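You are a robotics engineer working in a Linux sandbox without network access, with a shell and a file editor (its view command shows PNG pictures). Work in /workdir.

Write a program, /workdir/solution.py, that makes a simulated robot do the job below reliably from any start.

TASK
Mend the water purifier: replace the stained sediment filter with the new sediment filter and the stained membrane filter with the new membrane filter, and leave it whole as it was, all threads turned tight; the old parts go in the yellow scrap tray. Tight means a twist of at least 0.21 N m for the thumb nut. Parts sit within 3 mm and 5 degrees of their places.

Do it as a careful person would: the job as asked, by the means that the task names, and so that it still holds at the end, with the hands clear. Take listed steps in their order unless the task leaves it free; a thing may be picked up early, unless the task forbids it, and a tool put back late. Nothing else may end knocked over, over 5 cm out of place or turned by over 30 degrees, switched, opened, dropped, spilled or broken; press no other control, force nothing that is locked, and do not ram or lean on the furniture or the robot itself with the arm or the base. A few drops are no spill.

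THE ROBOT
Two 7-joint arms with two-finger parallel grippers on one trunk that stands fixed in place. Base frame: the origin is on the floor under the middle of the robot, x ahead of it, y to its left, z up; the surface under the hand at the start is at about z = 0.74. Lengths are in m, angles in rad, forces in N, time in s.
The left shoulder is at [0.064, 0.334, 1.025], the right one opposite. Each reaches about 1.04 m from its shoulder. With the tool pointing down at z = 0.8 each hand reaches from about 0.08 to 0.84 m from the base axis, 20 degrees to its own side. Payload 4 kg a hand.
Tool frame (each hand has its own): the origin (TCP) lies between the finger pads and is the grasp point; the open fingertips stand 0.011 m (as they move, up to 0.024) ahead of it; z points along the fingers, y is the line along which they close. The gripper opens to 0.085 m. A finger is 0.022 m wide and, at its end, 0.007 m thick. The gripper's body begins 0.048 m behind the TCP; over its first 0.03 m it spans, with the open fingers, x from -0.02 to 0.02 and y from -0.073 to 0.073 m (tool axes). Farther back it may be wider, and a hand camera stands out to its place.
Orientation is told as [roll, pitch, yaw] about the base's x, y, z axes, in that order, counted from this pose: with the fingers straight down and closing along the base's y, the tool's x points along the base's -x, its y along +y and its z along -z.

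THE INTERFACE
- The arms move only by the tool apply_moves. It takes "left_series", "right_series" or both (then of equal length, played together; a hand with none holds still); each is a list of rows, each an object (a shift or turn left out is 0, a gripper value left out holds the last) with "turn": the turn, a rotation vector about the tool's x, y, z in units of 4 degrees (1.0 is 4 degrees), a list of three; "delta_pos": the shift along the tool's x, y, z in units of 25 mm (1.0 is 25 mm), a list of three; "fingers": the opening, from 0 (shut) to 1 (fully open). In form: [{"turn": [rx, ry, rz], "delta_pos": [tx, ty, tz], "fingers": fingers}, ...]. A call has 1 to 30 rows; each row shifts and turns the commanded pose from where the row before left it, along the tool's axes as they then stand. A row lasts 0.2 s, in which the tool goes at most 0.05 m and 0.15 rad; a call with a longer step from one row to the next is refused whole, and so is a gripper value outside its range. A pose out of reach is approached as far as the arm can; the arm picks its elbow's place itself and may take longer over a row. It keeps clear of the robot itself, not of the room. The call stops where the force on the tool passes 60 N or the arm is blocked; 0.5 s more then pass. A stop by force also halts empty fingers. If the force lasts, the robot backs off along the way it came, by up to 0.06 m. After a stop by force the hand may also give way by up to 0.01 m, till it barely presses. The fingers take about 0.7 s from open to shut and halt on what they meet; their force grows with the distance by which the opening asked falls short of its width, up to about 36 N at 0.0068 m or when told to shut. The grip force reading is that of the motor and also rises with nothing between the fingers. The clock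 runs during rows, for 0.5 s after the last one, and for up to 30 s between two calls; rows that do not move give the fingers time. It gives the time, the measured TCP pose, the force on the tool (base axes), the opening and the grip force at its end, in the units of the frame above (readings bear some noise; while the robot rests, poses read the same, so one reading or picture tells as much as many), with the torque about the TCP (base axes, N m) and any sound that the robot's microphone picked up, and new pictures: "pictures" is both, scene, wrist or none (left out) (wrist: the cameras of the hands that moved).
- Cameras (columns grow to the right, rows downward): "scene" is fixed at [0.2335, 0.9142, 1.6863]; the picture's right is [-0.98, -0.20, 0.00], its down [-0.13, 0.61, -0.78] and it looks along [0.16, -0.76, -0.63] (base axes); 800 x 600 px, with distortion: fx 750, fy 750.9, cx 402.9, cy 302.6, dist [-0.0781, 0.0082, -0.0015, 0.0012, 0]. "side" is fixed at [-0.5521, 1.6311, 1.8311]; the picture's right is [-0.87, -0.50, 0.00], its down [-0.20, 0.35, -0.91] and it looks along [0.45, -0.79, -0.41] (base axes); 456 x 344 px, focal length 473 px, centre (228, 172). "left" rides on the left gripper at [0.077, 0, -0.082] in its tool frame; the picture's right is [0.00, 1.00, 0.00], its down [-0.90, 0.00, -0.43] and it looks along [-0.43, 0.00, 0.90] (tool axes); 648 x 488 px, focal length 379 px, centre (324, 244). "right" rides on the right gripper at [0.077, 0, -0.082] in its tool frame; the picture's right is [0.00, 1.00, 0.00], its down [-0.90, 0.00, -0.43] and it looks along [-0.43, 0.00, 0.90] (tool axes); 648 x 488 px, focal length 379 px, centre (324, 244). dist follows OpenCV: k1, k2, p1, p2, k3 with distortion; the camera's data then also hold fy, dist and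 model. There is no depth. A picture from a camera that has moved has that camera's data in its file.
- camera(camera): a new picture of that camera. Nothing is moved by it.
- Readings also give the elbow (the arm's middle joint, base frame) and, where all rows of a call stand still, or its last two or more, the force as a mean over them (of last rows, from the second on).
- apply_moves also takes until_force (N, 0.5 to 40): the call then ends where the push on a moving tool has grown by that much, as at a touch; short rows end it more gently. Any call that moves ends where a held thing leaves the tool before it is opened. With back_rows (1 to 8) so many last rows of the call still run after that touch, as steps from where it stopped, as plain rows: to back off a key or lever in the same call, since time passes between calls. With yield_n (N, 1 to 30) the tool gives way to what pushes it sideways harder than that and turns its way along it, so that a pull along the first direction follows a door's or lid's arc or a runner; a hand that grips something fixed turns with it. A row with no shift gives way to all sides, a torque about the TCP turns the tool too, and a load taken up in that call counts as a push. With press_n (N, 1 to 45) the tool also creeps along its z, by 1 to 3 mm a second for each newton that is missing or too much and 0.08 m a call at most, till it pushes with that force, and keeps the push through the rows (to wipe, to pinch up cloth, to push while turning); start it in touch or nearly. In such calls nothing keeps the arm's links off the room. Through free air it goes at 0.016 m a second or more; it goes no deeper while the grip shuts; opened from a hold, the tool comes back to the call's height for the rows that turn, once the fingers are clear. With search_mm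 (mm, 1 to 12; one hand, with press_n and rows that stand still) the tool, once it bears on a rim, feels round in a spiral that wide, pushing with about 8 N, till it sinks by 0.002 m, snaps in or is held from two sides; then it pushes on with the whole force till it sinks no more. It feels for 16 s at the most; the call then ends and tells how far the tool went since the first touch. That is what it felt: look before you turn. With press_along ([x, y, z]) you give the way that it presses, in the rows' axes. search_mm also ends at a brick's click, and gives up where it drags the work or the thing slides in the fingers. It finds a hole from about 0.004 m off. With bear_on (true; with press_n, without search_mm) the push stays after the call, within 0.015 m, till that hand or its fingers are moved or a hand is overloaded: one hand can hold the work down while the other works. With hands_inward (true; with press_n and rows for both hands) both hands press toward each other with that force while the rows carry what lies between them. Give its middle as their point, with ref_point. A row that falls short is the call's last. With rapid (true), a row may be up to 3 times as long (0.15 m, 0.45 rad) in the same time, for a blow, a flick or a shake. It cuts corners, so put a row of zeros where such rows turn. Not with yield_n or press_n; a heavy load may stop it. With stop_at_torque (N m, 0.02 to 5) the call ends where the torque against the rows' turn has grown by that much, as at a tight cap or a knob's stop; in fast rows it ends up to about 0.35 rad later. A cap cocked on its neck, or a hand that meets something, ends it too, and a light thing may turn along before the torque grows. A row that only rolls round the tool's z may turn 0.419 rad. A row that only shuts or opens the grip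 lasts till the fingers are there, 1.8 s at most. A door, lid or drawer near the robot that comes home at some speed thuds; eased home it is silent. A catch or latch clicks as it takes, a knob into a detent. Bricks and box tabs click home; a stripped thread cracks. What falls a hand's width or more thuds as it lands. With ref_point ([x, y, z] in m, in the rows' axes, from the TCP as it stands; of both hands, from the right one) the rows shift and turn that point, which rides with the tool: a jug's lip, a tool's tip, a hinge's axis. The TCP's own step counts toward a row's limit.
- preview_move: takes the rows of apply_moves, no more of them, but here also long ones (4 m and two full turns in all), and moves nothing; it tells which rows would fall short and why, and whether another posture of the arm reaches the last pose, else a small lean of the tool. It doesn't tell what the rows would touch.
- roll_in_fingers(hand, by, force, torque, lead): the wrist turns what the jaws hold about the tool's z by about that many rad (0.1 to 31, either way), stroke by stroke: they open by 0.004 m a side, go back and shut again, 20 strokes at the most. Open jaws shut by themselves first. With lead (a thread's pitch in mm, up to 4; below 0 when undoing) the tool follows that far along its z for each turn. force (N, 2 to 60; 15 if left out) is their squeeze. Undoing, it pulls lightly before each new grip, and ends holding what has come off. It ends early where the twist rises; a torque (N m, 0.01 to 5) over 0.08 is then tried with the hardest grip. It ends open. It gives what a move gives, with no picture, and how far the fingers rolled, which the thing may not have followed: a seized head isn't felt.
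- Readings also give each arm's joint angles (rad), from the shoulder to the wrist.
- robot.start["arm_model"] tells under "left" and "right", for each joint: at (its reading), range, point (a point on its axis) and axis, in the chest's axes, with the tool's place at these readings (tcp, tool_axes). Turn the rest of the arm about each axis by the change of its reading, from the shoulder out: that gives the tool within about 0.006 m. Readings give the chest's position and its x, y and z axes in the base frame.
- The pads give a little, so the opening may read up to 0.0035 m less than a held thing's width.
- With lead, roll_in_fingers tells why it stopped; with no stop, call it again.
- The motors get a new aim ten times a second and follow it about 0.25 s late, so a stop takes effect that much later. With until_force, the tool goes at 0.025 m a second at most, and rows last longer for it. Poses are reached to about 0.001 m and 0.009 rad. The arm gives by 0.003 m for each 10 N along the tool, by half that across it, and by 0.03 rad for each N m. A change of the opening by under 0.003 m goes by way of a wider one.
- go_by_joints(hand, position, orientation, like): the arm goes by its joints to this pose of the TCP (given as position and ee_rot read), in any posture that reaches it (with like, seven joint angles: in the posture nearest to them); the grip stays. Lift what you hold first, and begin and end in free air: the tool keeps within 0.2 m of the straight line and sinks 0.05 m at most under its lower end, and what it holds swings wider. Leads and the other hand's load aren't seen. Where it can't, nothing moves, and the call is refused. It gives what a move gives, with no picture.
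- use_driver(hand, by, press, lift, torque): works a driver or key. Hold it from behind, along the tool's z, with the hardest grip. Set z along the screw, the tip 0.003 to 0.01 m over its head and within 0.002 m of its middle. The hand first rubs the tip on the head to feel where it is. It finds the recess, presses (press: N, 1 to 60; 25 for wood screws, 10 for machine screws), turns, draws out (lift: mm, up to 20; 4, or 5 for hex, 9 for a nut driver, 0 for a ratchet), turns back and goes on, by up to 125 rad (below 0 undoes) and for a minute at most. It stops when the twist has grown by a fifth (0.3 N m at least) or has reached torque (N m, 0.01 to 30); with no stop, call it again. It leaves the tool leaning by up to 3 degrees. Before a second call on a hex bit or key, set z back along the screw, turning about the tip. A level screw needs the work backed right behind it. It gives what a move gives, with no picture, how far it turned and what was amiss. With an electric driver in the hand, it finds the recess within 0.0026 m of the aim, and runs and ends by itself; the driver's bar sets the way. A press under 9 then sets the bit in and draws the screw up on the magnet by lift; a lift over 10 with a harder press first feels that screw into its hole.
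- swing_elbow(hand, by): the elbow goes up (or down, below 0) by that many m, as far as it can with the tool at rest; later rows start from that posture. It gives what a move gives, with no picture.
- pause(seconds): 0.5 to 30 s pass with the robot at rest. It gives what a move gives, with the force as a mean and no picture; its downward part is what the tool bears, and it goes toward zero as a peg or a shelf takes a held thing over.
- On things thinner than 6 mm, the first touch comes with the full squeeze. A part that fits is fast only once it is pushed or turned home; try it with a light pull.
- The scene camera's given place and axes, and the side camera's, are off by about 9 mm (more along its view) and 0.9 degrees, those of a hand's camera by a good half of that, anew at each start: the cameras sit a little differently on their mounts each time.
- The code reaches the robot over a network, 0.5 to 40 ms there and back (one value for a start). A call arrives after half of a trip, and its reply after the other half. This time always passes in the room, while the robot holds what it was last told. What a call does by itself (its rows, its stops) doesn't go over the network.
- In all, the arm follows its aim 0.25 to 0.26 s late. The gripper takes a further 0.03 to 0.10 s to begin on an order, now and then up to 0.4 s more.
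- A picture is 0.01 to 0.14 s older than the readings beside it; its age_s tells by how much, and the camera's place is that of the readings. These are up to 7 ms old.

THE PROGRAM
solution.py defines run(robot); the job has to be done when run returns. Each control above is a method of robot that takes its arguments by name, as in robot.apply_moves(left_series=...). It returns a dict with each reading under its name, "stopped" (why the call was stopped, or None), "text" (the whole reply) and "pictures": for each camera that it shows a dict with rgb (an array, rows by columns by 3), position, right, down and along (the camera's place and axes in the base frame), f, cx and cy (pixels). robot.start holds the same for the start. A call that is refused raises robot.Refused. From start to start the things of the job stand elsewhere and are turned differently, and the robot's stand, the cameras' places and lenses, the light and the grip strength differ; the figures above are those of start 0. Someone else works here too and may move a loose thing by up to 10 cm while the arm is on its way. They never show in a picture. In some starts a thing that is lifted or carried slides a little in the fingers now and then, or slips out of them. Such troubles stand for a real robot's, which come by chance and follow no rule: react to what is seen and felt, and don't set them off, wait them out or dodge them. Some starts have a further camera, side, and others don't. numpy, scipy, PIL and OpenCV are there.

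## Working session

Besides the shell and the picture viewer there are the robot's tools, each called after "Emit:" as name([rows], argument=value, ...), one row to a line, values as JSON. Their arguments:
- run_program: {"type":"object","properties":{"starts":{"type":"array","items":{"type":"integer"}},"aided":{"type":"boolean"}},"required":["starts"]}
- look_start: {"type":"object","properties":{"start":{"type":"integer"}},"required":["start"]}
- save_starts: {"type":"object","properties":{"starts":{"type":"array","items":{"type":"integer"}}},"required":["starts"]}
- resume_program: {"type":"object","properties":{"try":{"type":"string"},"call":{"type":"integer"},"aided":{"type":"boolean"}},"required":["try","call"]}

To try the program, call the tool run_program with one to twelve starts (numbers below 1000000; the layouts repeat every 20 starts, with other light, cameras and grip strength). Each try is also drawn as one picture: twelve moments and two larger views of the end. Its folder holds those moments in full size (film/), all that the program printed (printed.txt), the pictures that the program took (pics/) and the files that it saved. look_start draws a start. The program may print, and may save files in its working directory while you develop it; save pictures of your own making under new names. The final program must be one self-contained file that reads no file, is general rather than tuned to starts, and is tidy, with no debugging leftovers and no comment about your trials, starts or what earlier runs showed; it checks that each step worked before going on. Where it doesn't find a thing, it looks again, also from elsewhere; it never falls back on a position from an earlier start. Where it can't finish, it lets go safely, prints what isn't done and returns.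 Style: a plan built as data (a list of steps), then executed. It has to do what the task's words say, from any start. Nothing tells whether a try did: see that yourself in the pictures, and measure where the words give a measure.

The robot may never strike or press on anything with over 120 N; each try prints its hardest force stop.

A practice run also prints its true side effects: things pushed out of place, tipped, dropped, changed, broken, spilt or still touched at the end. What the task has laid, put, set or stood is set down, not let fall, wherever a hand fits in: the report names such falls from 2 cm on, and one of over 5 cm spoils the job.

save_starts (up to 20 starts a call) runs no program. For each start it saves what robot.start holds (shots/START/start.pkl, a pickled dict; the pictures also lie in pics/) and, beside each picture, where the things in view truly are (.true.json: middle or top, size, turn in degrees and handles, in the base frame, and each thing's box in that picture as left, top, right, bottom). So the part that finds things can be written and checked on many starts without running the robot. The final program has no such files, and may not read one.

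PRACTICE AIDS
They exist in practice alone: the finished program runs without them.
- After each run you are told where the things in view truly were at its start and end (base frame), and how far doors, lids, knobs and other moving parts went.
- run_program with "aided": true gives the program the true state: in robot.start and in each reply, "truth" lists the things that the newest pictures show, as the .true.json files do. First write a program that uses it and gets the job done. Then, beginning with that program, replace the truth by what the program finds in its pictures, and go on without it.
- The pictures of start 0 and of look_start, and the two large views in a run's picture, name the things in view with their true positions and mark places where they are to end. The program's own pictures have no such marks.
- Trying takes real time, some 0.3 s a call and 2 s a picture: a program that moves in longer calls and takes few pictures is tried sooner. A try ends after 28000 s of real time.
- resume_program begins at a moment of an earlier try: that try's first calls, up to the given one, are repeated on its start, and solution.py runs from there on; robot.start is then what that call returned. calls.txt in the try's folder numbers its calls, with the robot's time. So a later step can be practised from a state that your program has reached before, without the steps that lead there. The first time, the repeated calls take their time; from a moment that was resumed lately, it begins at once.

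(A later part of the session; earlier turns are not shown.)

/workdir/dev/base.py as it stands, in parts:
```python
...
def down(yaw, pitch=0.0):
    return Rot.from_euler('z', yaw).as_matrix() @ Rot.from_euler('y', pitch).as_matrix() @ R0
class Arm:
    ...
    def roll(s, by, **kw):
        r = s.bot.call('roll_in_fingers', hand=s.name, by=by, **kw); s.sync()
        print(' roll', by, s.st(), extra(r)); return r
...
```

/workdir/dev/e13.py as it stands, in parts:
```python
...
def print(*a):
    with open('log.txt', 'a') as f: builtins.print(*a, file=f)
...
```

View /workdir/pics/m1.png

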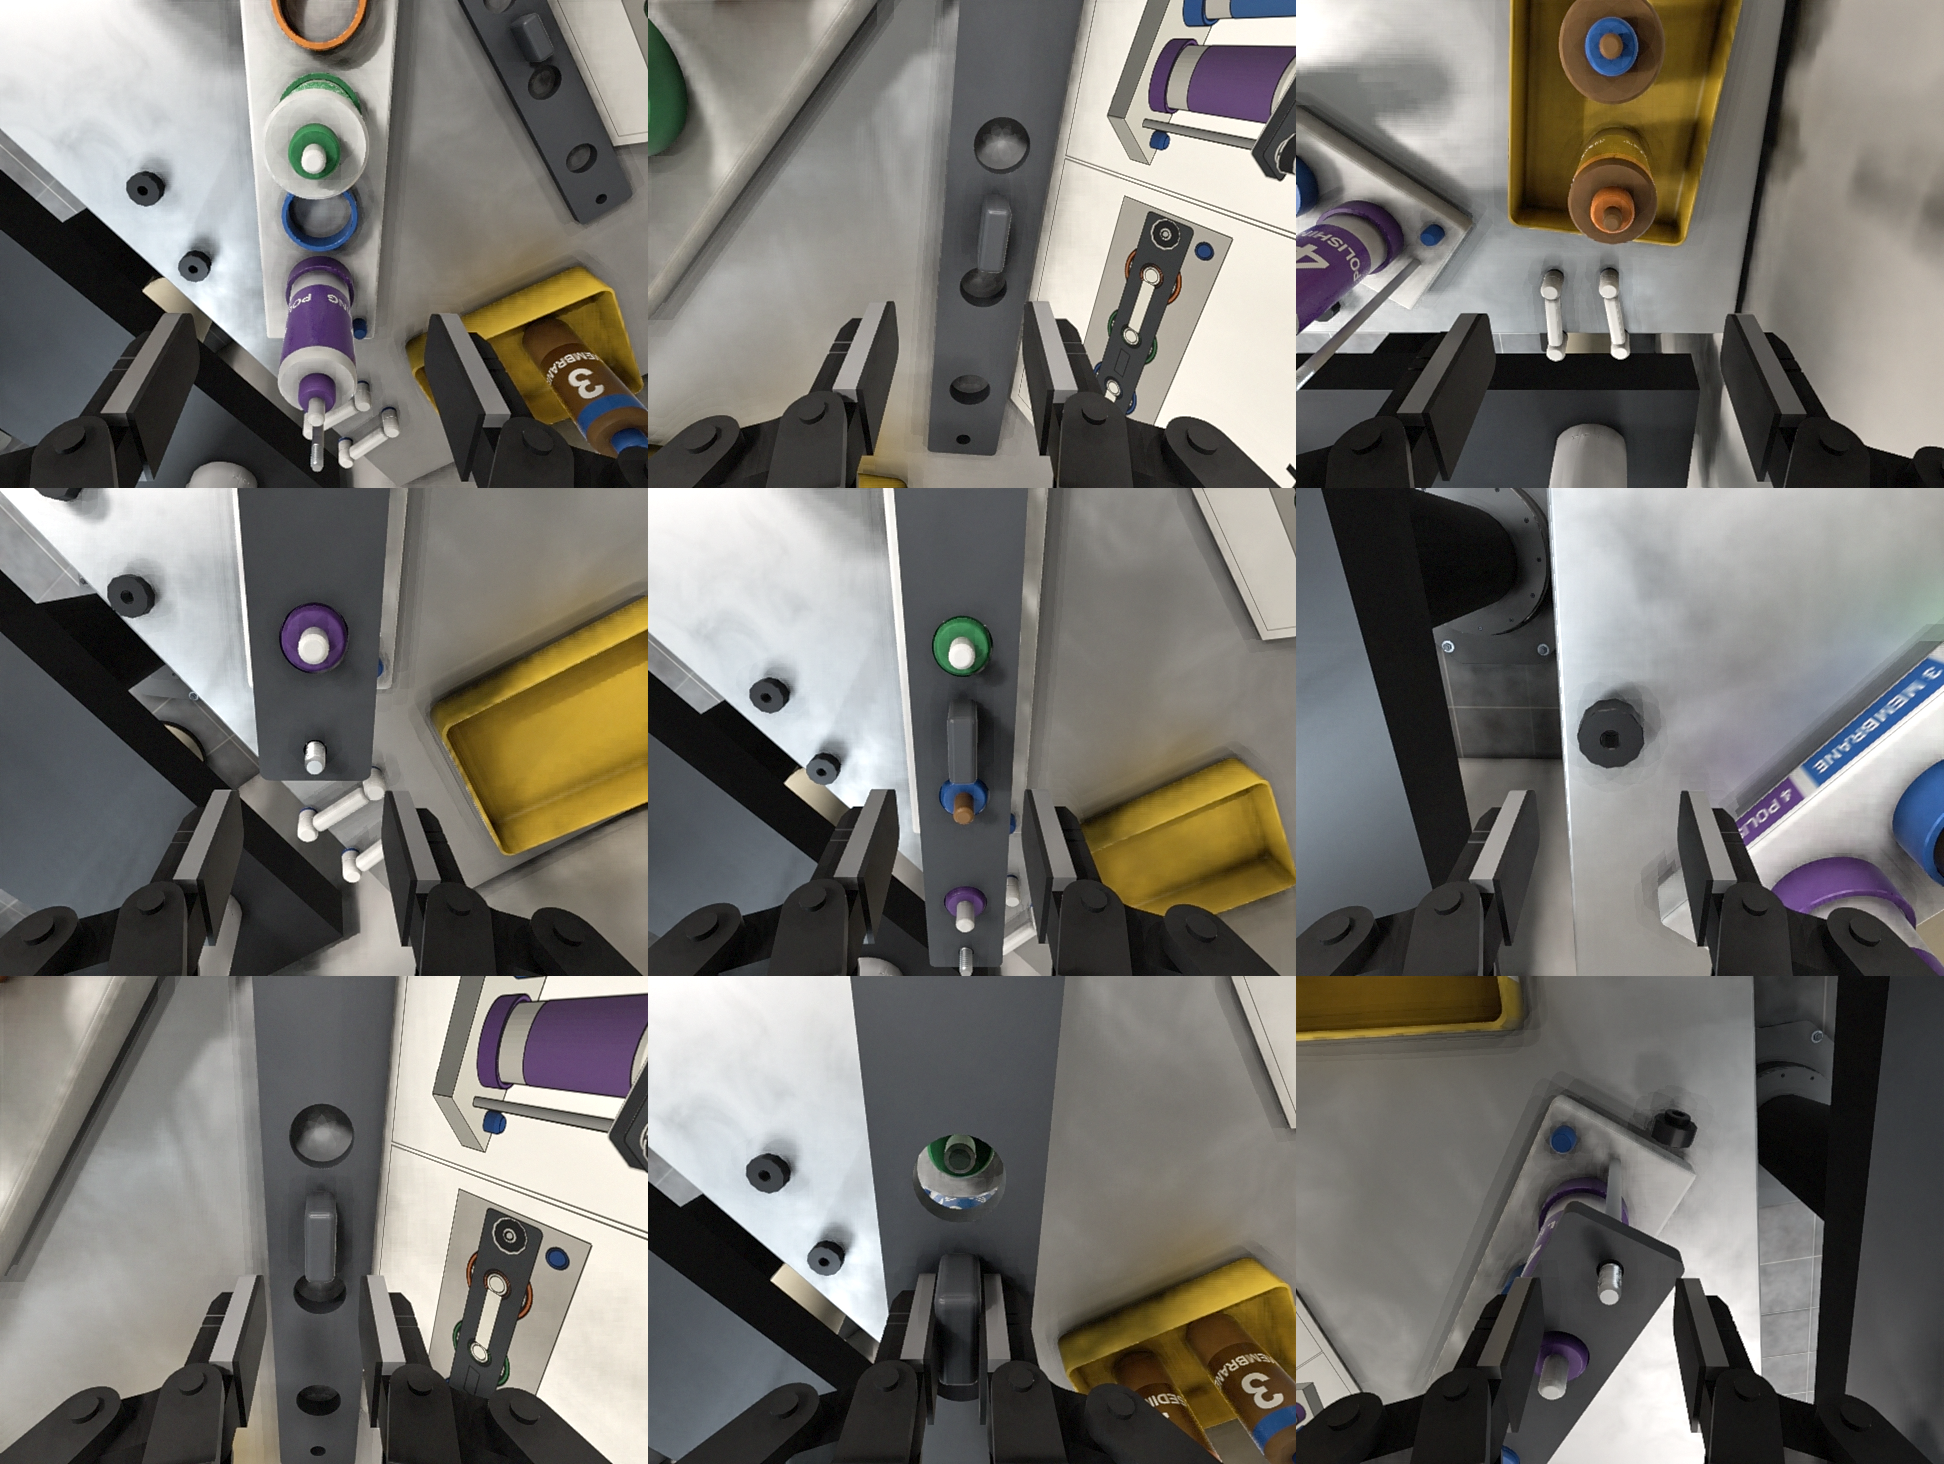

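```bash
cd /workdir; mkdir -p src; cat > src/a_head.py <<'E'
"""Mend the water purifier: replace its sediment filter and its membrane filter.

The hand cameras find each thing by fitting a model of plain solids to the edges in
their pictures. The job itself is the list PLAN near the end of this file.
"""
from dataclasses import dataclass

import cv2
import numpy as np
from scipy import ndimage
from scipy.optimize import least_squares
from scipy.spatial.transform import Rotation

TABLE = 0.74                               # height of the work surface
DOWN = np.diag([-1.0, 1.0, -1.0])          # tool axes at roll = pitch = yaw = 0


class Trouble(Exception):
    """Something that keeps a step from being done."""


# ---------------------------------------------------------------- frames

def frame(position=(0, 0, 0), turn=(0, 0, 0)):
    """A 4 x 4 frame from a position and a rotation vector."""
    out = np.eye(4)
    out[:3, :3] = Rotation.from_rotvec(turn).as_matrix()
    out[:3, 3] = position
    return out


def level(x, y, z, yaw=0.0):
    return frame((x, y, z), (0, 0, yaw))


def tool_down(x, y, z, yaw=0.0):
    """The pose of a tool that points straight down."""
    out = level(x, y, z, yaw)
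    out[:3, :3] = out[:3, :3] @ DOWN
    return out


def shifted(pose, by):
    return frame(by) @ pose


def at_height(pose, z):
    return shifted(pose, (0, 0, z - pose[2, 3]))


def transform(pose, points):
    return points @ pose[:3, :3].T + pose[:3, 3]


def heading(pose):
    """The yaw of a thing or a tool, read from its y axis."""
    return np.arctan2(-pose[0, 1], pose[1, 1])


def wrap(angle, period=2 * np.pi):
    return (angle + period / 2) % period - period / 2


def apart(a, b):
    """The level distance between two frames."""
    return np.hypot(*(a[:2, 3] - b[:2, 3]))


def ring(radius, count=8, x=0.0):
    angles = np.arange(count) * 2 * np.pi / count
    return np.c_[x + radius * np.cos(angles), radius * np.sin(angles)]


def lattice(xs, ys):
    return np.array([(x, y) for x in xs for y in ys], float)


E
cat > src/b_models.py <<'E'
# ---------------------------------------------------------------- models

PAINT = {'table': (0.62, 0.62, 0.62), 'white': (0.95, 0.95, 0.95), 'steel': (0.7, 0.7, 0.7),
         'slate': (0.27, 0.28, 0.3), 'black': (0.15, 0.15, 0.16), 'brown': (0.5, 0.32, 0.18),
         'orange': (0.85, 0.45, 0.15), 'green': (0.2, 0.58, 0.33), 'blue': (0.15, 0.42, 0.75),
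         'purple': (0.45, 0.25, 0.58), 'yellow': (0.72, 0.58, 0.1), 'hand': (np.nan,) * 3}
HUES = {'orange': (24, 12), 'yellow': (48, 10), 'green': (145, 25), 'blue': (213, 16), 'purple': (275, 22)}


@dataclass
class Solid:
    """An upright cylinder (size: radius) or box (size: half lengths), with holes (x, radius)."""
    paint: str
    bottom: float
    top: float
    size: object
    at: tuple = (0.0, 0.0)
    holes: tuple = ()

    def hit(self, eye, rays):
        """How far each ray from the eye goes till it meets the solid."""
        start = eye - (*self.at, 0)

        def slab(axis, low, high):
            return np.sort((np.array([[low], [high]]) - start[axis]) / rays[:, axis], axis=0)

        def tube(x, radius):
            offset = start[:2] - (x, 0)
            a, b = (rays[:, :2] ** 2).sum(1), rays[:, :2] @ offset
            root = np.sqrt(b * b - a * (offset @ offset - radius ** 2))
            return np.array([-b - root, -b + root]) / a

        with np.errstate(all='ignore'):
            spans = [slab(2, self.bottom, self.top)]
            if np.isscalar(self.size):
                spans.append(tube(0, self.size))
            else:
                spans += [slab(axis, -half, half) for axis, half in enumerate(self.size)]
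            near, far = np.max([s[0] for s in spans], 0), np.min([s[1] for s in spans], 0)
            for hole in self.holes:
                enter, leave = tube(*hole)
                near = np.where((enter < near) & (near < leave), leave, near)
            return np.where((near < far) & (near > 0), near, np.inf)

    def outline(self, eye, step):
        """Points, with their directions, on the lines that may show as edges from the eye."""
        rims, posts = [], []
        circles = list(self.holes)
        if np.isscalar(self.size):
            circles.append((0, self.size))
            away = eye[:2] - self.at
            if np.hypot(*away) > self.size:
                angles = np.arctan2(away[1], away[0]) + np.array([-1, 1]) * np.arccos(self.size / np.hypot(*away))
                posts = self.size * np.c_[np.cos(angles), np.sin(angles)]
        else:
            corners = np.array([(-1, -1), (1, -1), (1, 1), (-1, 1)]) * self.size
            for a, b in zip(corners, np.roll(corners, 1, 0)):
                length = np.hypot(*(b - a))
                along = np.arange(0.005, length - 0.0049, step)[:, None]
                rims.append((a + along * (b - a) / length, np.tile((b - a) / length, (len(along), 1))))
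        for x, radius in circles:
            unit = ring(1, int(max(8, 2 * np.pi * radius / step)))
            rims.append((radius * unit + (x, 0), unit[:, ::-1] * (-1, 1)))
        lines = [np.c_[xy, np.full(len(xy), z), way, np.zeros(len(xy))]
                 for xy, way in rims for z in (self.bottom, self.top)]
        lines += [[(*xy, z, 0, 0, 1)] for xy in posts for z in np.arange(self.bottom + step, self.top, 2 * step)]
        lines = np.concatenate(lines)
        return lines[:, :3] + (*self.at, 0), lines[:, 3:]


@dataclass
class Kind:
    """A kind of thing, in a frame at the middle of its foot."""
    solids: list
    marks: list                 # (look, height, points) for the coarse search; '-' negates a look
    period: float               # the turn after which it looks the same; 0 if it is round
    grip: float = 0.0           # height of the grasp point
    width: float = 0.0          # the opening that reads while it is held
    opening: float = 0.0        # the opening with which the hand comes and goes


def filter_kind(colour, body):
    solids = [Solid(body, 0, 0.025, 0.025), Solid(colour if body == 'white' else body, 0.025, 0.105, 0.025),
              Solid(body, 0.105, 0.125, 0.025), Solid(colour, 0.125, 0.138, 0.011), Solid(body, 0.138, 0.152, 0.005)]
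    marks = [(colour, 0.137, ring(0.008))]
    if body == 'white':
        marks += [('-' + colour, 0.125, ring(0.02)), ('-dark', 0.125, ring(0.02))]
    return Kind(solids, marks, 0, grip=0.115, width=0.049, opening=0.08)


SLOTS = {'orange': -0.114, 'green': -0.038, 'blue': 0.038, 'purple': 0.114}
STUD = 0.16
BASE = Kind([Solid('white', 0, 0.03, (0.18, 0.055))]
            + [Solid(colour, 0.03, 0.045, 0.03, (x, 0), ((0, 0.0265),)) for colour, x in SLOTS.items()]
            + [Solid('steel', 0.03, 0.179, 0.004, (x, 0)) for x in (-STUD, STUD)]
            + [Solid('blue', 0.03, 0.042, 0.007, (x, 0.038)) for x in (-STUD, STUD)],
            [], 2 * np.pi)
PLATE = Kind([Solid('slate', 0, 0.01, (0.175, 0.024),
                    holes=tuple((x, 0.012) for x in SLOTS.values()) + ((-STUD, 0.0048), (STUD, 0.0048))),
              Solid('slate', 0.01, 0.034, (0.017, 0.006))],
             [('dark', 0.01, lattice(np.linspace(-0.165, 0.165, 12), (-0.017, 0.017))),
              ('-dark', 0.01, lattice(np.linspace(-0.15, 0.15, 6), (-0.034, 0.034))),
              ('-dark', 0.01, lattice((-0.187, 0.187), (-0.012, 0.012)))],
             np.pi, grip=0.038, width=0.012, opening=0.036)
NUT = Kind([Solid('black', 0, 0.005, 0.009), Solid('black', 0.005, 0.018, 0.0145)],
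           [('dark', 0.018, ring(0.009)), ('-dark', 0.018, ring(0.024, 12))],
           0, grip=0.028, width=0.028, opening=0.044)
PIPE = Kind([Solid('white', 0.017, 0.031, (0.038, 0.007))]
            + [Solid(paint, bottom, top, 0.0095, (x, 0)) for x in (-0.038, 0.038)
               for paint, bottom, top in (('blue', 0, 0.003), ('white', 0.003, 0.031))],
            [], np.pi, grip=0.03, width=0.0136, opening=0.04)
TRAY = Kind([Solid('yellow', 0, 0.045, (0.075, 0.1))],
            [('yellow', 0.045, lattice((-0.065, 0, 0.065), (-0.09, -0.03, 0.03, 0.09))),
             ('-yellow', 0.045, lattice((-0.09, 0.09), (-0.08, 0, 0.08))),
             ('-yellow', 0.045, lattice((-0.055, 0, 0.055), (-0.115, 0.115)))], np.pi)


class Thing:
    """A thing and where it is: on the table (holder None), in the purifier, or in a hand."""

    def __init__(self, name, kind, holder=None, local=None):
        self.name, self.kind, self.holder, self.local = name, kind, holder, local

    @property
    def pose(self):
        return self.local if self.holder is None else self.holder.pose @ self.local

    def put(self, pose, holder=None):
        self.holder = holder
        self.local = pose if holder is None else np.linalg.inv(holder.pose) @ pose


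def finger_solids(opening):
    """The fingers in the tool frame, a little too large."""
    inner = opening / 2
    return [solid for side in (-1, 1) for solid in (
        Solid('hand', -0.03, 0.026, (0.012, 0.009), (0, side * (inner + 0.008))),
        Solid('hand', -0.06, -0.008, (0.021, 0.04), (0, side * (inner + 0.04))))]


E
cat > src/c_vision.py <<'E'
# ---------------------------------------------------------------- vision

class View:
    """A hand camera's picture, with its colour cast and brightness evened out."""

    def __init__(self, picture, arm):
        rgb = cv2.GaussianBlur(picture['rgb'].astype(np.float32), (0, 0), 0.8)
        sample = rgb[:320:4, ::4].reshape(-1, 3)
        bright = sample.mean(1)
        grey = (np.ptp(sample, axis=1) < 0.25 * bright) & (bright > 0.5 * np.percentile(bright, 90)) & (bright < 245)
        self.image = rgb * (0.62 / np.median(sample[grey] if grey.any() else sample + 1, axis=0))
        self.told = frame(picture['position'])
        self.told[:3, :3] = np.c_[picture['right'], picture['down'], picture['along']]
        self.focal, self.centre = picture['f'], np.array([picture['cx'], picture['cy']]) - 0.5
        self.arm, self.tool, self.opening = arm, arm.pose, arm.opening

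    @property
    def pose(self):
        return self.told @ self.arm.mount

    def project(self, points, pose=None):
        local = transform(np.linalg.inv(self.pose if pose is None else pose), points)
        return self.focal * local[..., :2] / np.maximum(local[..., 2:], 1e-3) + self.centre

    def inside(self, pixels, border=3):
        return ((pixels >= border) & (pixels <= np.array(self.image.shape[1::-1]) - 1 - border)).all(-1)

    def colours(self, pixels):
        return cv2.remap(self.image, pixels.astype(np.float32), None, cv2.INTER_LINEAR, borderMode=cv2.BORDER_REPLICATE)

    def cast(self, pixels, things):
        """For each pixel: which of the things shows there (-1: none; last: the hand), and in what paint."""
        rays = np.c_[(pixels - self.centre) / self.focal, np.ones(len(pixels))]
        depth, which = np.full(len(rays), np.inf), np.full(len(rays), -1)
        paint = np.tile(PAINT['table'], (len(rays), 1))
        bodies = [(thing.pose, thing.kind.solids) for thing in things] + [(self.tool, finger_solids(self.opening))]
        for index, (pose, solids) in enumerate(bodies):
            camera = np.linalg.inv(pose) @ self.pose
            turned = rays @ camera[:3, :3].T
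            for solid in solids:
                reach = solid.hit(camera[:3, 3], turned)
                nearer = reach < depth
                depth[nearer], which[nearer], paint[nearer] = reach[nearer], index, PAINT[solid.paint]
        return which, paint

    def expected_edges(self, group, scene):
        """The visible edges of a group of things: points, normals in the picture, and steps in colour."""
        points, ways = [], []
        for thing in group:
            eye = transform(np.linalg.inv(thing.pose), self.pose[:3, 3])
            for solid in thing.kind.solids:
                step = 5 * np.linalg.norm(eye - (*solid.at, solid.top)) / self.focal
                point, way = solid.outline(eye, step)
                points.append(transform(thing.pose, point))
                ways.append(way @ thing.pose[:3, :3].T)
        points, ways = np.concatenate(points), np.concatenate(ways)
        pixels = self.project(points)
        normals = (self.project(points + 1e-5 * ways) - pixels)[:, ::-1] * (1, -1)
        normals /= np.linalg.norm(normals, axis=1, keepdims=True) + 1e-12
        things = group + [thing for thing in scene if thing not in group]
        keep = np.flatnonzero(self.inside(pixels))
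        for gap in (0.03, 2.0):
            sides = np.concatenate([pixels[keep] + sign * gap * normals[keep] for sign in (1, -1)])
            ahead, behind = np.split(self.cast(sides, things)[1], 2)
            steps = ahead - behind
            shows = np.nan_to_num(np.linalg.norm(steps, axis=1)) > 0.15
            keep, steps = keep[shows], steps[shows]
        return points[keep], normals[keep], steps

    def found_edges(self, points, normals, steps, reach):
        """Where, along its normal, each expected edge shows in the picture, and how clearly (0 to 1)."""
        pixels = self.project(points)
        offsets = np.arange(-reach - 1.5, reach + 1.6, 0.5)
        lines = pixels[:, None] + offsets[:, None] * normals[:, None]
        across = normals[:, None, ::-1] * (1, -1)
        profile = sum(self.colours(lines + side * across) for side in (-1.5, 0, 1.5)) / 3
        signal = (profile * steps[:, None]).sum(2) / (steps ** 2).sum(1, keepdims=True)
        slope = (signal[:, 3:] - signal[:, :-3]) / 1.5
        offsets = offsets[:-3] + 0.75
        peak = np.zeros(slope.shape, bool)
        peak[:, 1:-1] = (slope[:, 1:-1] >= slope[:, 2:]) & (slope[:, 1:-1] > slope[:, :-2])
        merit = np.where(peak, np.clip(slope, 0, 0.3) * (1 - 0.5 * (offsets / (reach + 1)) ** 2), 0)
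        rows, best = np.arange(len(points)), merit.argmax(1).clip(1, len(offsets) - 2)
        before, top, after = (slope[rows, best + k] for k in (-1, 0, 1))
        shift = offsets[best] + 0.25 * np.clip((before - after) / np.minimum(before - 2 * top + after, -1e-6), -2, 2)
        clear = np.where(peak[rows, best], np.clip((top - 0.02) / 0.08, 0, 1), 0)
        return pixels + shift[:, None] * normals, clear

    def plan(self, xs, ys, z):
        """The picture laid onto the plane at height z, and where it covers that plane."""
        points = np.stack(np.broadcast_arrays(xs[:, None], ys[None], z), -1)
        pixels = self.project(points)
        if not hasattr(self, 'open_field'):
            coarse = lattice(*(np.arange(0, size, 4) for size in self.image.shape[:2]))[:, ::-1]
            held = [self.arm.held] if self.arm.held else []
            self.open_field = (self.cast(coarse, held)[0] < 0).reshape(-1, (self.image.shape[1] + 3) // 4)
        seen = self.inside(pixels)
        columns, rows = (pixels[seen] / 4).astype(int).T
        seen[seen] = self.open_field[rows, columns]
        return self.colours(pixels), seen


ON_TABLE = (0.02, 0.02, 1e-6, 1e-6, 1e-6, 0.3)
FIXED = (1e-6,) * 6
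MOUNT_PLAY = (0.005,) * 3 + (0.01,) * 3


def fit(thing, views, scene, play=ON_TABLE, calibrate=False, reaches=(14, 7, 3, 2)):
    """Move a thing, with all that it holds, onto its edges in the views.

    play is how freely it may shift and turn along its own axes. With calibrate, the
    camera's place on the hand is fitted too. Gives the share of edges that were found.
    """
    group = [thing] + [other for other in scene if other.holder is thing]
    arm = views[0].arm
    scale = np.r_[play, MOUNT_PLAY if calibrate else []]
    support = 0.0
    for reach in reaches:
        matches = []
        for view in views:
            points, normals, steps = view.expected_edges(group, scene)
            if len(points):
                pixels, clear = view.found_edges(points, normals, steps, reach)
                strength = np.minimum(np.linalg.norm(steps, axis=1), 0.8)
                matches.append((view, transform(np.linalg.inv(thing.pose), points), normals, pixels, clear, strength))
        if sum(len(match[1]) for match in matches) < 20:
            return 0.0
        clear, strength = (np.concatenate([match[k] for match in matches]) for k in (4, 5))

        def misses(x):
            step = x * scale
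            pose = thing.pose @ frame(step[:3], step[3:6])
            mount = frame(step[6:9], step[9:]) if calibrate else np.eye(4)
            return np.concatenate([((view.project(transform(pose, points), view.pose @ mount) - pixels) * normals).sum(1)
                                   for view, points, normals, pixels, _, _ in matches])

        x = np.zeros(len(scale))
        miss = misses(x)
        slopes = np.array([(misses(0.01 * unit) - miss) / 0.01 for unit in np.eye(len(x))]).T
        for width in np.geomspace(reach, max(0.7, reach / 6), 8):
            weight = clear * strength / (1 + ((miss + slopes @ x) / width) ** 2) ** 2
            x = -np.linalg.solve(slopes.T @ (weight[:, None] * slopes) + np.eye(len(x)), slopes.T @ (weight * miss))
        support = np.average(clear * (np.abs(misses(x)) < 1.5), weights=strength)
        step = x * scale
        thing.local = thing.local @ frame(step[:3], step[3:6])
        if calibrate:
            arm.mount = arm.mount @ frame(step[6:9], step[9:])
    return support


E
cat > dev/vt.py <<'E'
import sys, pickle, glob, time
exec(''.join(open('/workdir/src/'+f).read() for f in ('a_head.py','b_models.py','c_vision.py')))
np.set_printoptions(suppress=True, linewidth=200, precision=2)
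class FakeArm:
    def __init__(s): s.mount=np.eye(4); s.held=None
def load(f, arm):
    d=pickle.load(open(f,'rb')); arm.pose=frame(d['p']); arm.pose[:3,:3]=d['R']; arm.opening=d['w']
    v=View(d['pic'],arm); v.truth=d['truth']; v.rgb=d['pic']['rgb']; return v
def rundir(s): return f'/workdir/runs/{12 if s<10 else 13:03d}_start{s}'
NOM={'purifier base':[0],'stained sediment filter':[-.114],'carbon filter':[-.038],'stained membrane filter':[.038],'polishing filter':[.114],'clamp plate':[0],'link pipe':[-.076,.076],'thumb nut':[-.16,.16]}
def true_purifier(truth):
    b=[x for x in truth if x['name']=='purifier base'][0]; a=np.radians(b['yaw']); u=np.array([np.cos(a),np.sin(a)])
    X,P=[],[]
    for x in truth:
        if x['name'] in NOM:
            s=(np.array(x['centre'][:2])-b['centre'][:2])@u
            X.append(min(NOM[x['name']],key=lambda n:abs(n-s))); P.append(x['centre'][:2])
    k=np.polyfit(X,np.array(P),1)
    return level(*k[1],TABLE,np.arctan2(k[0][1],k[0][0]))
def purifier(pose):
    base=Thing('base',BASE,None,pose); out=[base]
    for c,x in SLOTS.items(): out.append(Thing(c,filter_kind(c,'brown' if c in('orange','blue') else 'white'),base,level(x,0,.03)))
    out.append(Thing('plate',PLATE,base,level(0,0,.155)))
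    for s in (-1,1):
        out.append(Thing('nut',NUT,base,level(s*STUD,0,.165))); out.append(Thing('pipe',PIPE,base,level(s*.076,0,.168)))
    return out
def draw(v, group, scene, sc=2, reach=3):
    im=(255*(v.image/1.15).clip(0,1)**0.8).astype('uint8'); im=cv2.resize(im,None,fx=sc,fy=sc,interpolation=cv2.INTER_CUBIC)
    p,n,st=v.expected_edges(group,scene)
    if len(p):
        px=v.project(p); f,c=v.found_edges(p,n,st,reach)
        for a,b,cc in zip(px,f,c):
            ok=cc>0.5 and np.linalg.norm(a-b)<1.5
            cv2.circle(im,tuple(np.round((a+.5)*sc-.5).astype(int)),1,(0,255,0) if ok else (255,0,0),-1)
    return im
def save(ims,cols,f='/workdir/pics/m1.png'):
    h=max(i.shape[0] for i in ims); w=max(i.shape[1] for i in ims)
    W=np.zeros((h*((len(ims)+cols-1)//cols),w*cols,3),'uint8')
    for k,i in enumerate(ims): W[k//cols*h:k//cols*h+i.shape[0],k%cols*w:k%cols*w+i.shape[1]]=i
    cv2.imwrite(f,W[...,::-1])
def calibrated(s):
    arm=FakeArm(); V=[load(f,arm) for f in sorted(glob.glob(rundir(s)+'/shot_C*.pkl'))]
    T=true_purifier(max((v.truth for v in V),key=len)); S=purifier(T@level(.003,-.003,0,.02))
    sup=fit(S[0],V,S,calibrate=True,reaches=(20,12,6,3,2))
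    return arm,V,S,T,sup
E
cat > dev/t1.py <<'E'
exec(open('/workdir/dev/vt.py').read())
for s in range(20):
    t=time.time(); arm,V,S,T,sup=calibrated(s)
    d=np.linalg.inv(T)@S[0].pose
    print(s,'sup %.2f'%sup,'err',d[:2,3]*1000,'%.2f'%np.degrees(heading(d)),'mount',arm.mount[:3,3]*1000,np.degrees(Rotation.from_matrix(arm.mount[:3,:3]).as_rotvec()),'%.1fs'%(time.time()-t))
    if s==19:
        v=load(rundir(s)+'/shot_pBl.pkl',arm)
        save([draw(x,S,S,1.5) for x in V+[v]],2)
E
python3 dev/t1.py
```

```text
0 sup 0.62 err [ 0.1  -0.66] -0.31 mount [ 3.35 -1.    3.43] [-0.16  0.09  0.07] 3.2s
1 sup 0.68 err [-0.23  0.23] 0.23 mount [0.56 1.78 0.11] [ 0.59 -0.1  -0.24] 2.9s
2 sup 0.67 err [-0.3   0.05] 0.82 mount [-4.91  3.02  5.21] [-0.07  0.3  -0.87] 2.4s
3 sup 0.60 err [-0.58 -0.08] -0.12 mount [-3.23 -6.72 -8.36] [-0.1  -0.09  0.14] 2.6s
4 sup 0.68 err [-0.09 -0.28] 0.01 mount [5.93 2.95 0.14] [0.11 0.07 0.15] 2.8s
5 sup 0.68 err [-0.36  0.27] -0.04 mount [-1.04  1.17 -1.8 ] [ 0.13 -0.03  0.17] 2.9s
6 sup 0.68 err [0.04 0.4 ] -0.18 mount [-0.11 -2.01  4.97] [ 0.96 -0.14  0.04] 2.7s
7 sup 0.61 err [ 0.32 -0.03] -0.30 mount [-4.33 -8.24  1.03] [-0.47  0.36  0.28] 2.7s
8 sup 0.65 err [0.74 0.24] -0.22 mount [ 1.81  2.37 11.44] [0.54 0.16 0.3 ] 2.2s
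9 sup 0.67 err [-0.33  0.55] 0.24 mount [-3.88  0.28 -6.03] [ 0.21 -0.14 -0.17] 2.2s
10 sup 0.65 err [ 0.16 -0.75] -0.49 mount [5.25 0.83 3.81] [0.38 0.66 0.32] 1.9s
11 sup 0.66 err [ 0.11 -0.6 ] 0.07 mount [ -2.75   2.19 -21.43] [ 0.42 -0.13 -0.09] 2.0s
12 sup 0.61 err [0.24 0.24] 0.20 mount [ 2.91 -3.77  4.98] [ 0.2   0.28 -0.4 ] 2.3s
13 sup 0.63 err [0.45 0.03] -0.34 mount [2.96 4.84 2.41] [0.48 0.02 0.01] 2.0s
14 sup 0.77 err [-0.74  0.02] -0.25 mount [-4.47  4.82 -8.65] [0.36 0.21 0.37] 2.1s
15 sup 0.61 err [-0.31  0.16] -0.05 mount [ 3.88 -1.92 -1.29] [ 0.05 -0.11  0.05] 2.1s
16 sup 0.77 err [0.51 0.11] -0.36 mount [ 1.13 -0.56 -3.07] [0.37 0.24 0.19] 2.1s
17 sup 0.64 err [-0.34 -0.18] -0.45 mount [0.08 4.76 4.69] [-0.23  0.21  0.18] 2.2s
18 sup 0.64 err [ 0.57 -0.07] 0.29 mount [ 6.9  -4.59 -1.88] [ 0.18 -0.2  -0.17] 2.0s
19 sup 0.64 err [-0.56 -0.4 ] 0.01 mount [-4.33  2.1   0.57] [0.51 0.45 0.22] 1.8s
```

View /workdir/pics/m1.png

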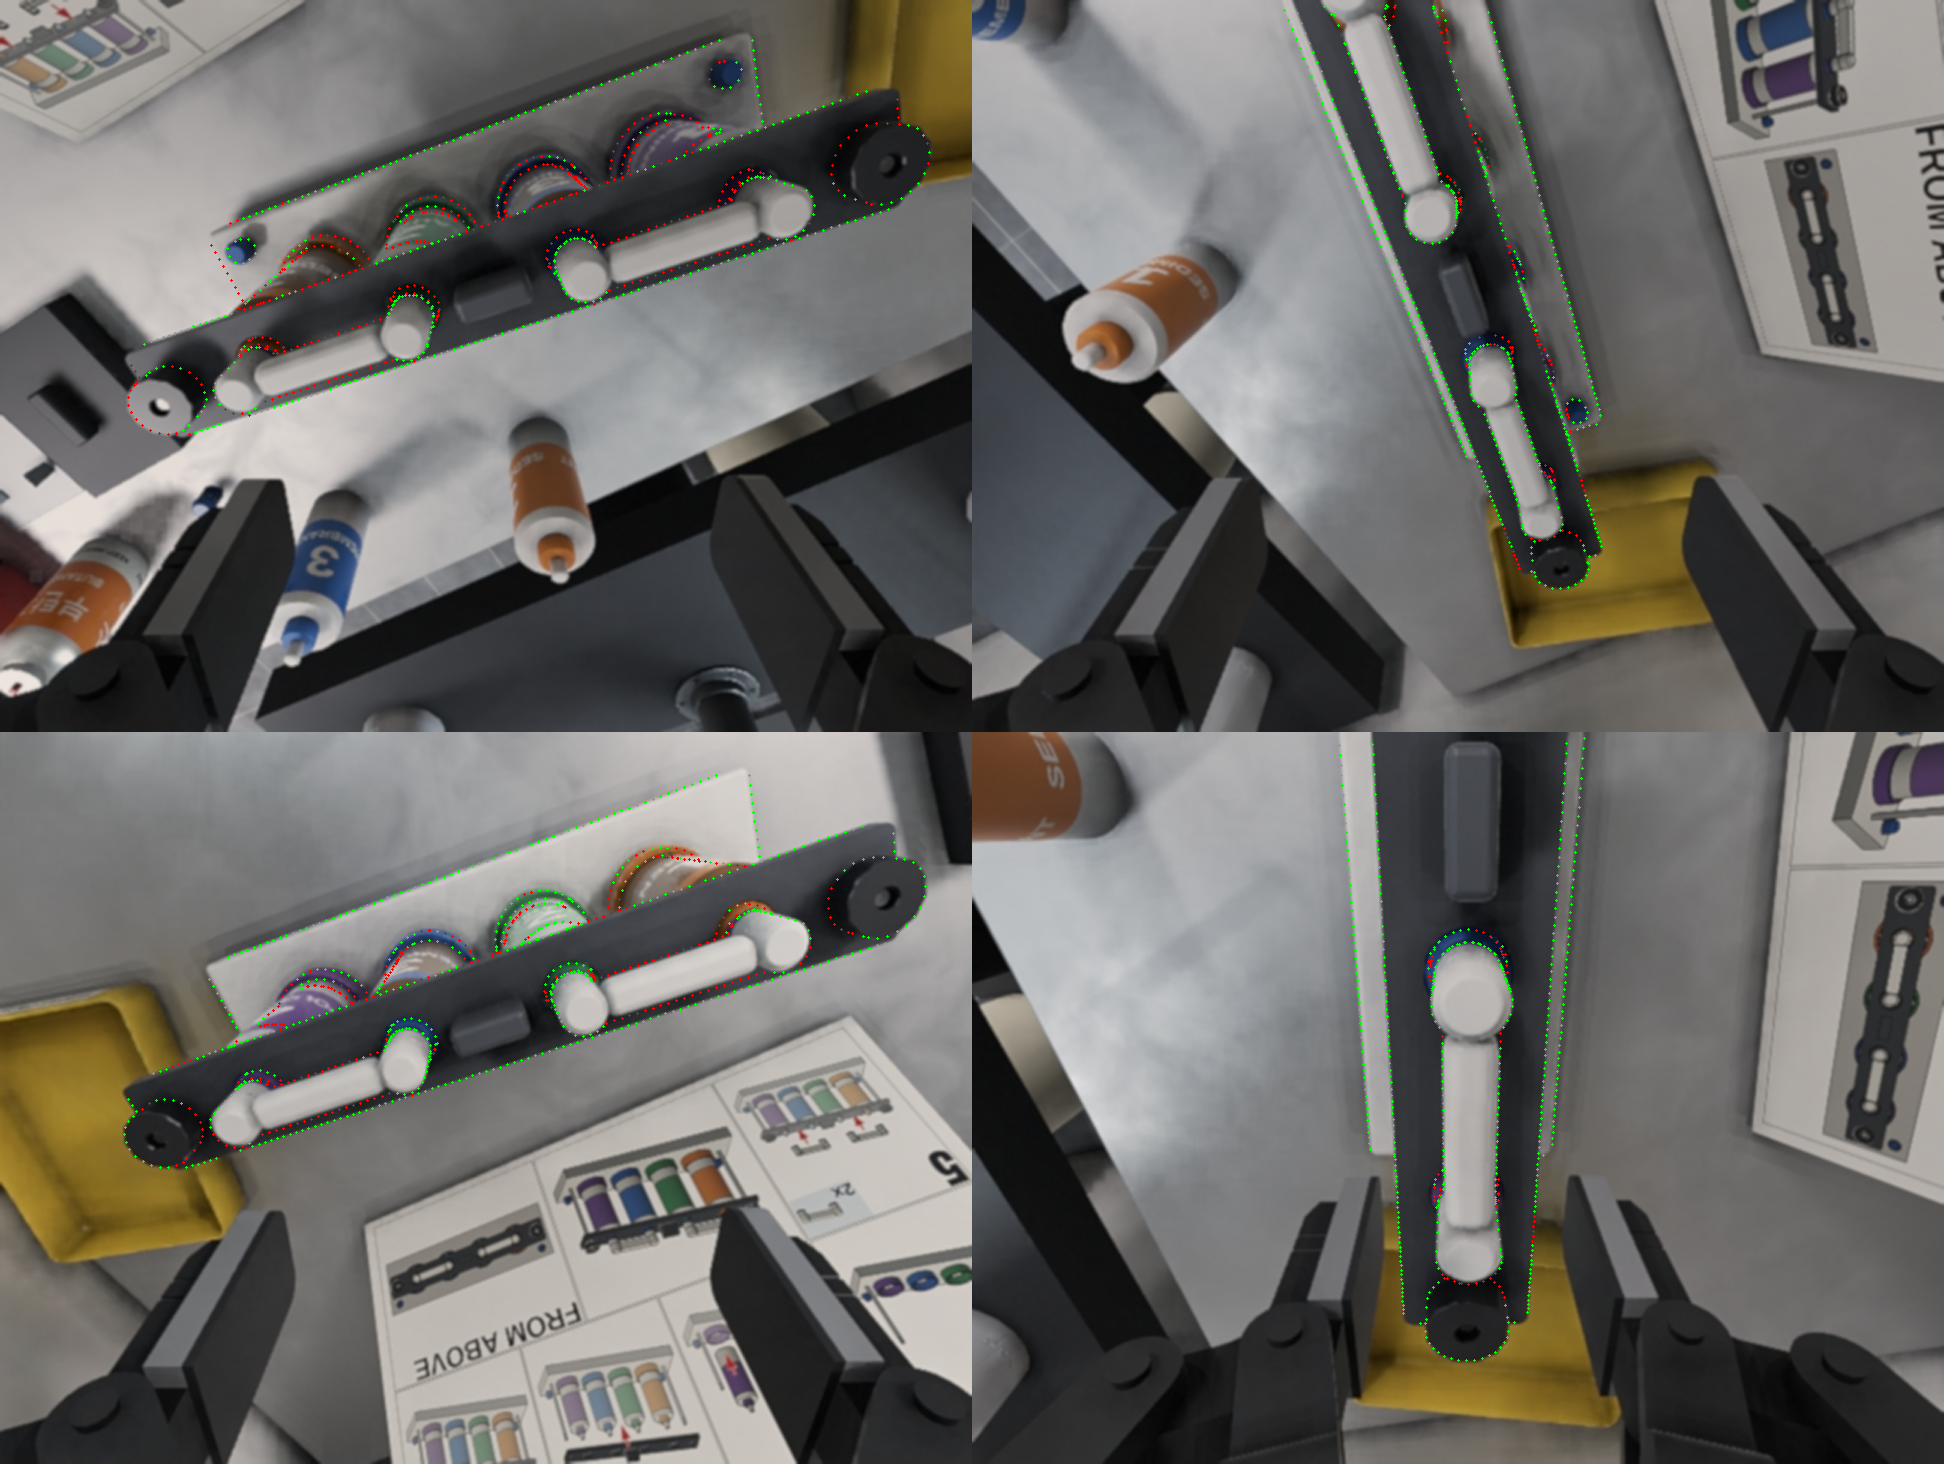

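```bash
cd /workdir; cat >> dev/vt.py <<'E'
def calibrated(s):
    arm=FakeArm(); V=[load(f,arm) for f in sorted(glob.glob(rundir(s)+'/shot_[RC]?.pkl'))]
    T=true_purifier(max((v.truth for v in V),key=len)); S=purifier(T@level(.003,-.003,0,.02))
    sup=fit(S[0],V,S,calibrate=True,reaches=(20,12,6,3,2))
    return arm,V,S,T,sup
def get_mount(s):
    import os
    f=f'/workdir/dev/mount{s}.pkl'
    if not os.path.exists(f):
        arm,V,S,T,sup=calibrated(s); pickle.dump((arm.mount,S[0].pose),open(f,'wb'))
    m,p=pickle.load(open(f,'rb')); arm=FakeArm(); arm.mount=m; return arm,p
def crop(v,group,scene,c,half=70,sc=5):
    im=draw(v,group,scene,sc); u,w=v.project(np.array(c,float)).astype(int)
    u=np.clip(u,half,648-half); w=np.clip(w,half,488-half)
    return im[(w-half)*sc:(w+half)*sc,(u-half)*sc:(u+half)*sc]
def tr(v,name,near=None):
    c=[x for x in v.truth if x['name']==name]
    if not c: return None
    x=c[0] if near is None else min(c,key=lambda x:np.hypot(*(np.array(x['centre'][:2])-near[:2])))
    return level(*x['centre'][:2],x['foot_top_z'][0],np.radians(x['yaw']))
E
cat > dev/t2.py <<'E'
exec(open('/workdir/dev/vt.py').read())
arm,p=get_mount(19); S=purifier(p); ims=[]
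v=load(rundir(19)+'/shot_sedl.pkl',arm); F=Thing('f',filter_kind('orange','white'),None,tr(v,'sediment filter'))
ims.append(crop(v,[F],S,transform(F.pose,np.array([0,0,.11])),108,3))
v=load(rundir(19)+'/shot_C0.pkl',arm); ims.append(crop(v,[F],S,transform(F.pose,np.array([0,0,.09])),65,5))
v=load(rundir(19)+'/shot_sedu.pkl',arm); ims.append(crop(v,S,S,transform(p,np.array([-.04,0,.08])),108,3))
ims.append(crop(v,S,S,transform(p,np.array([.07,0,.18])),81,4))
arm,p=get_mount(0); S=purifier(p)
v=load('/workdir/runs/007_start0/shot_empty.pkl',arm); S2=[t for t in S if t.name in('base','green','purple')]
print(fit(S2[0],[v],S2)); ims.append(crop(v,S2,S2,transform(p,np.array([0,0,.08])),108,3))
v=load('/workdir/runs/006_start0/shot_s0.pkl',arm); S2=[t for t in S if t.name not in('nut','pipe')]
print(fit(S2[0],[v],S2)); ims.append(crop(v,S2,S2,transform(p,np.array([.14,0,.17])),108,3))
save(ims,3)
E
python3 dev/t2.py
```

```text
0.5209398413826751
0.7704730881803695
```

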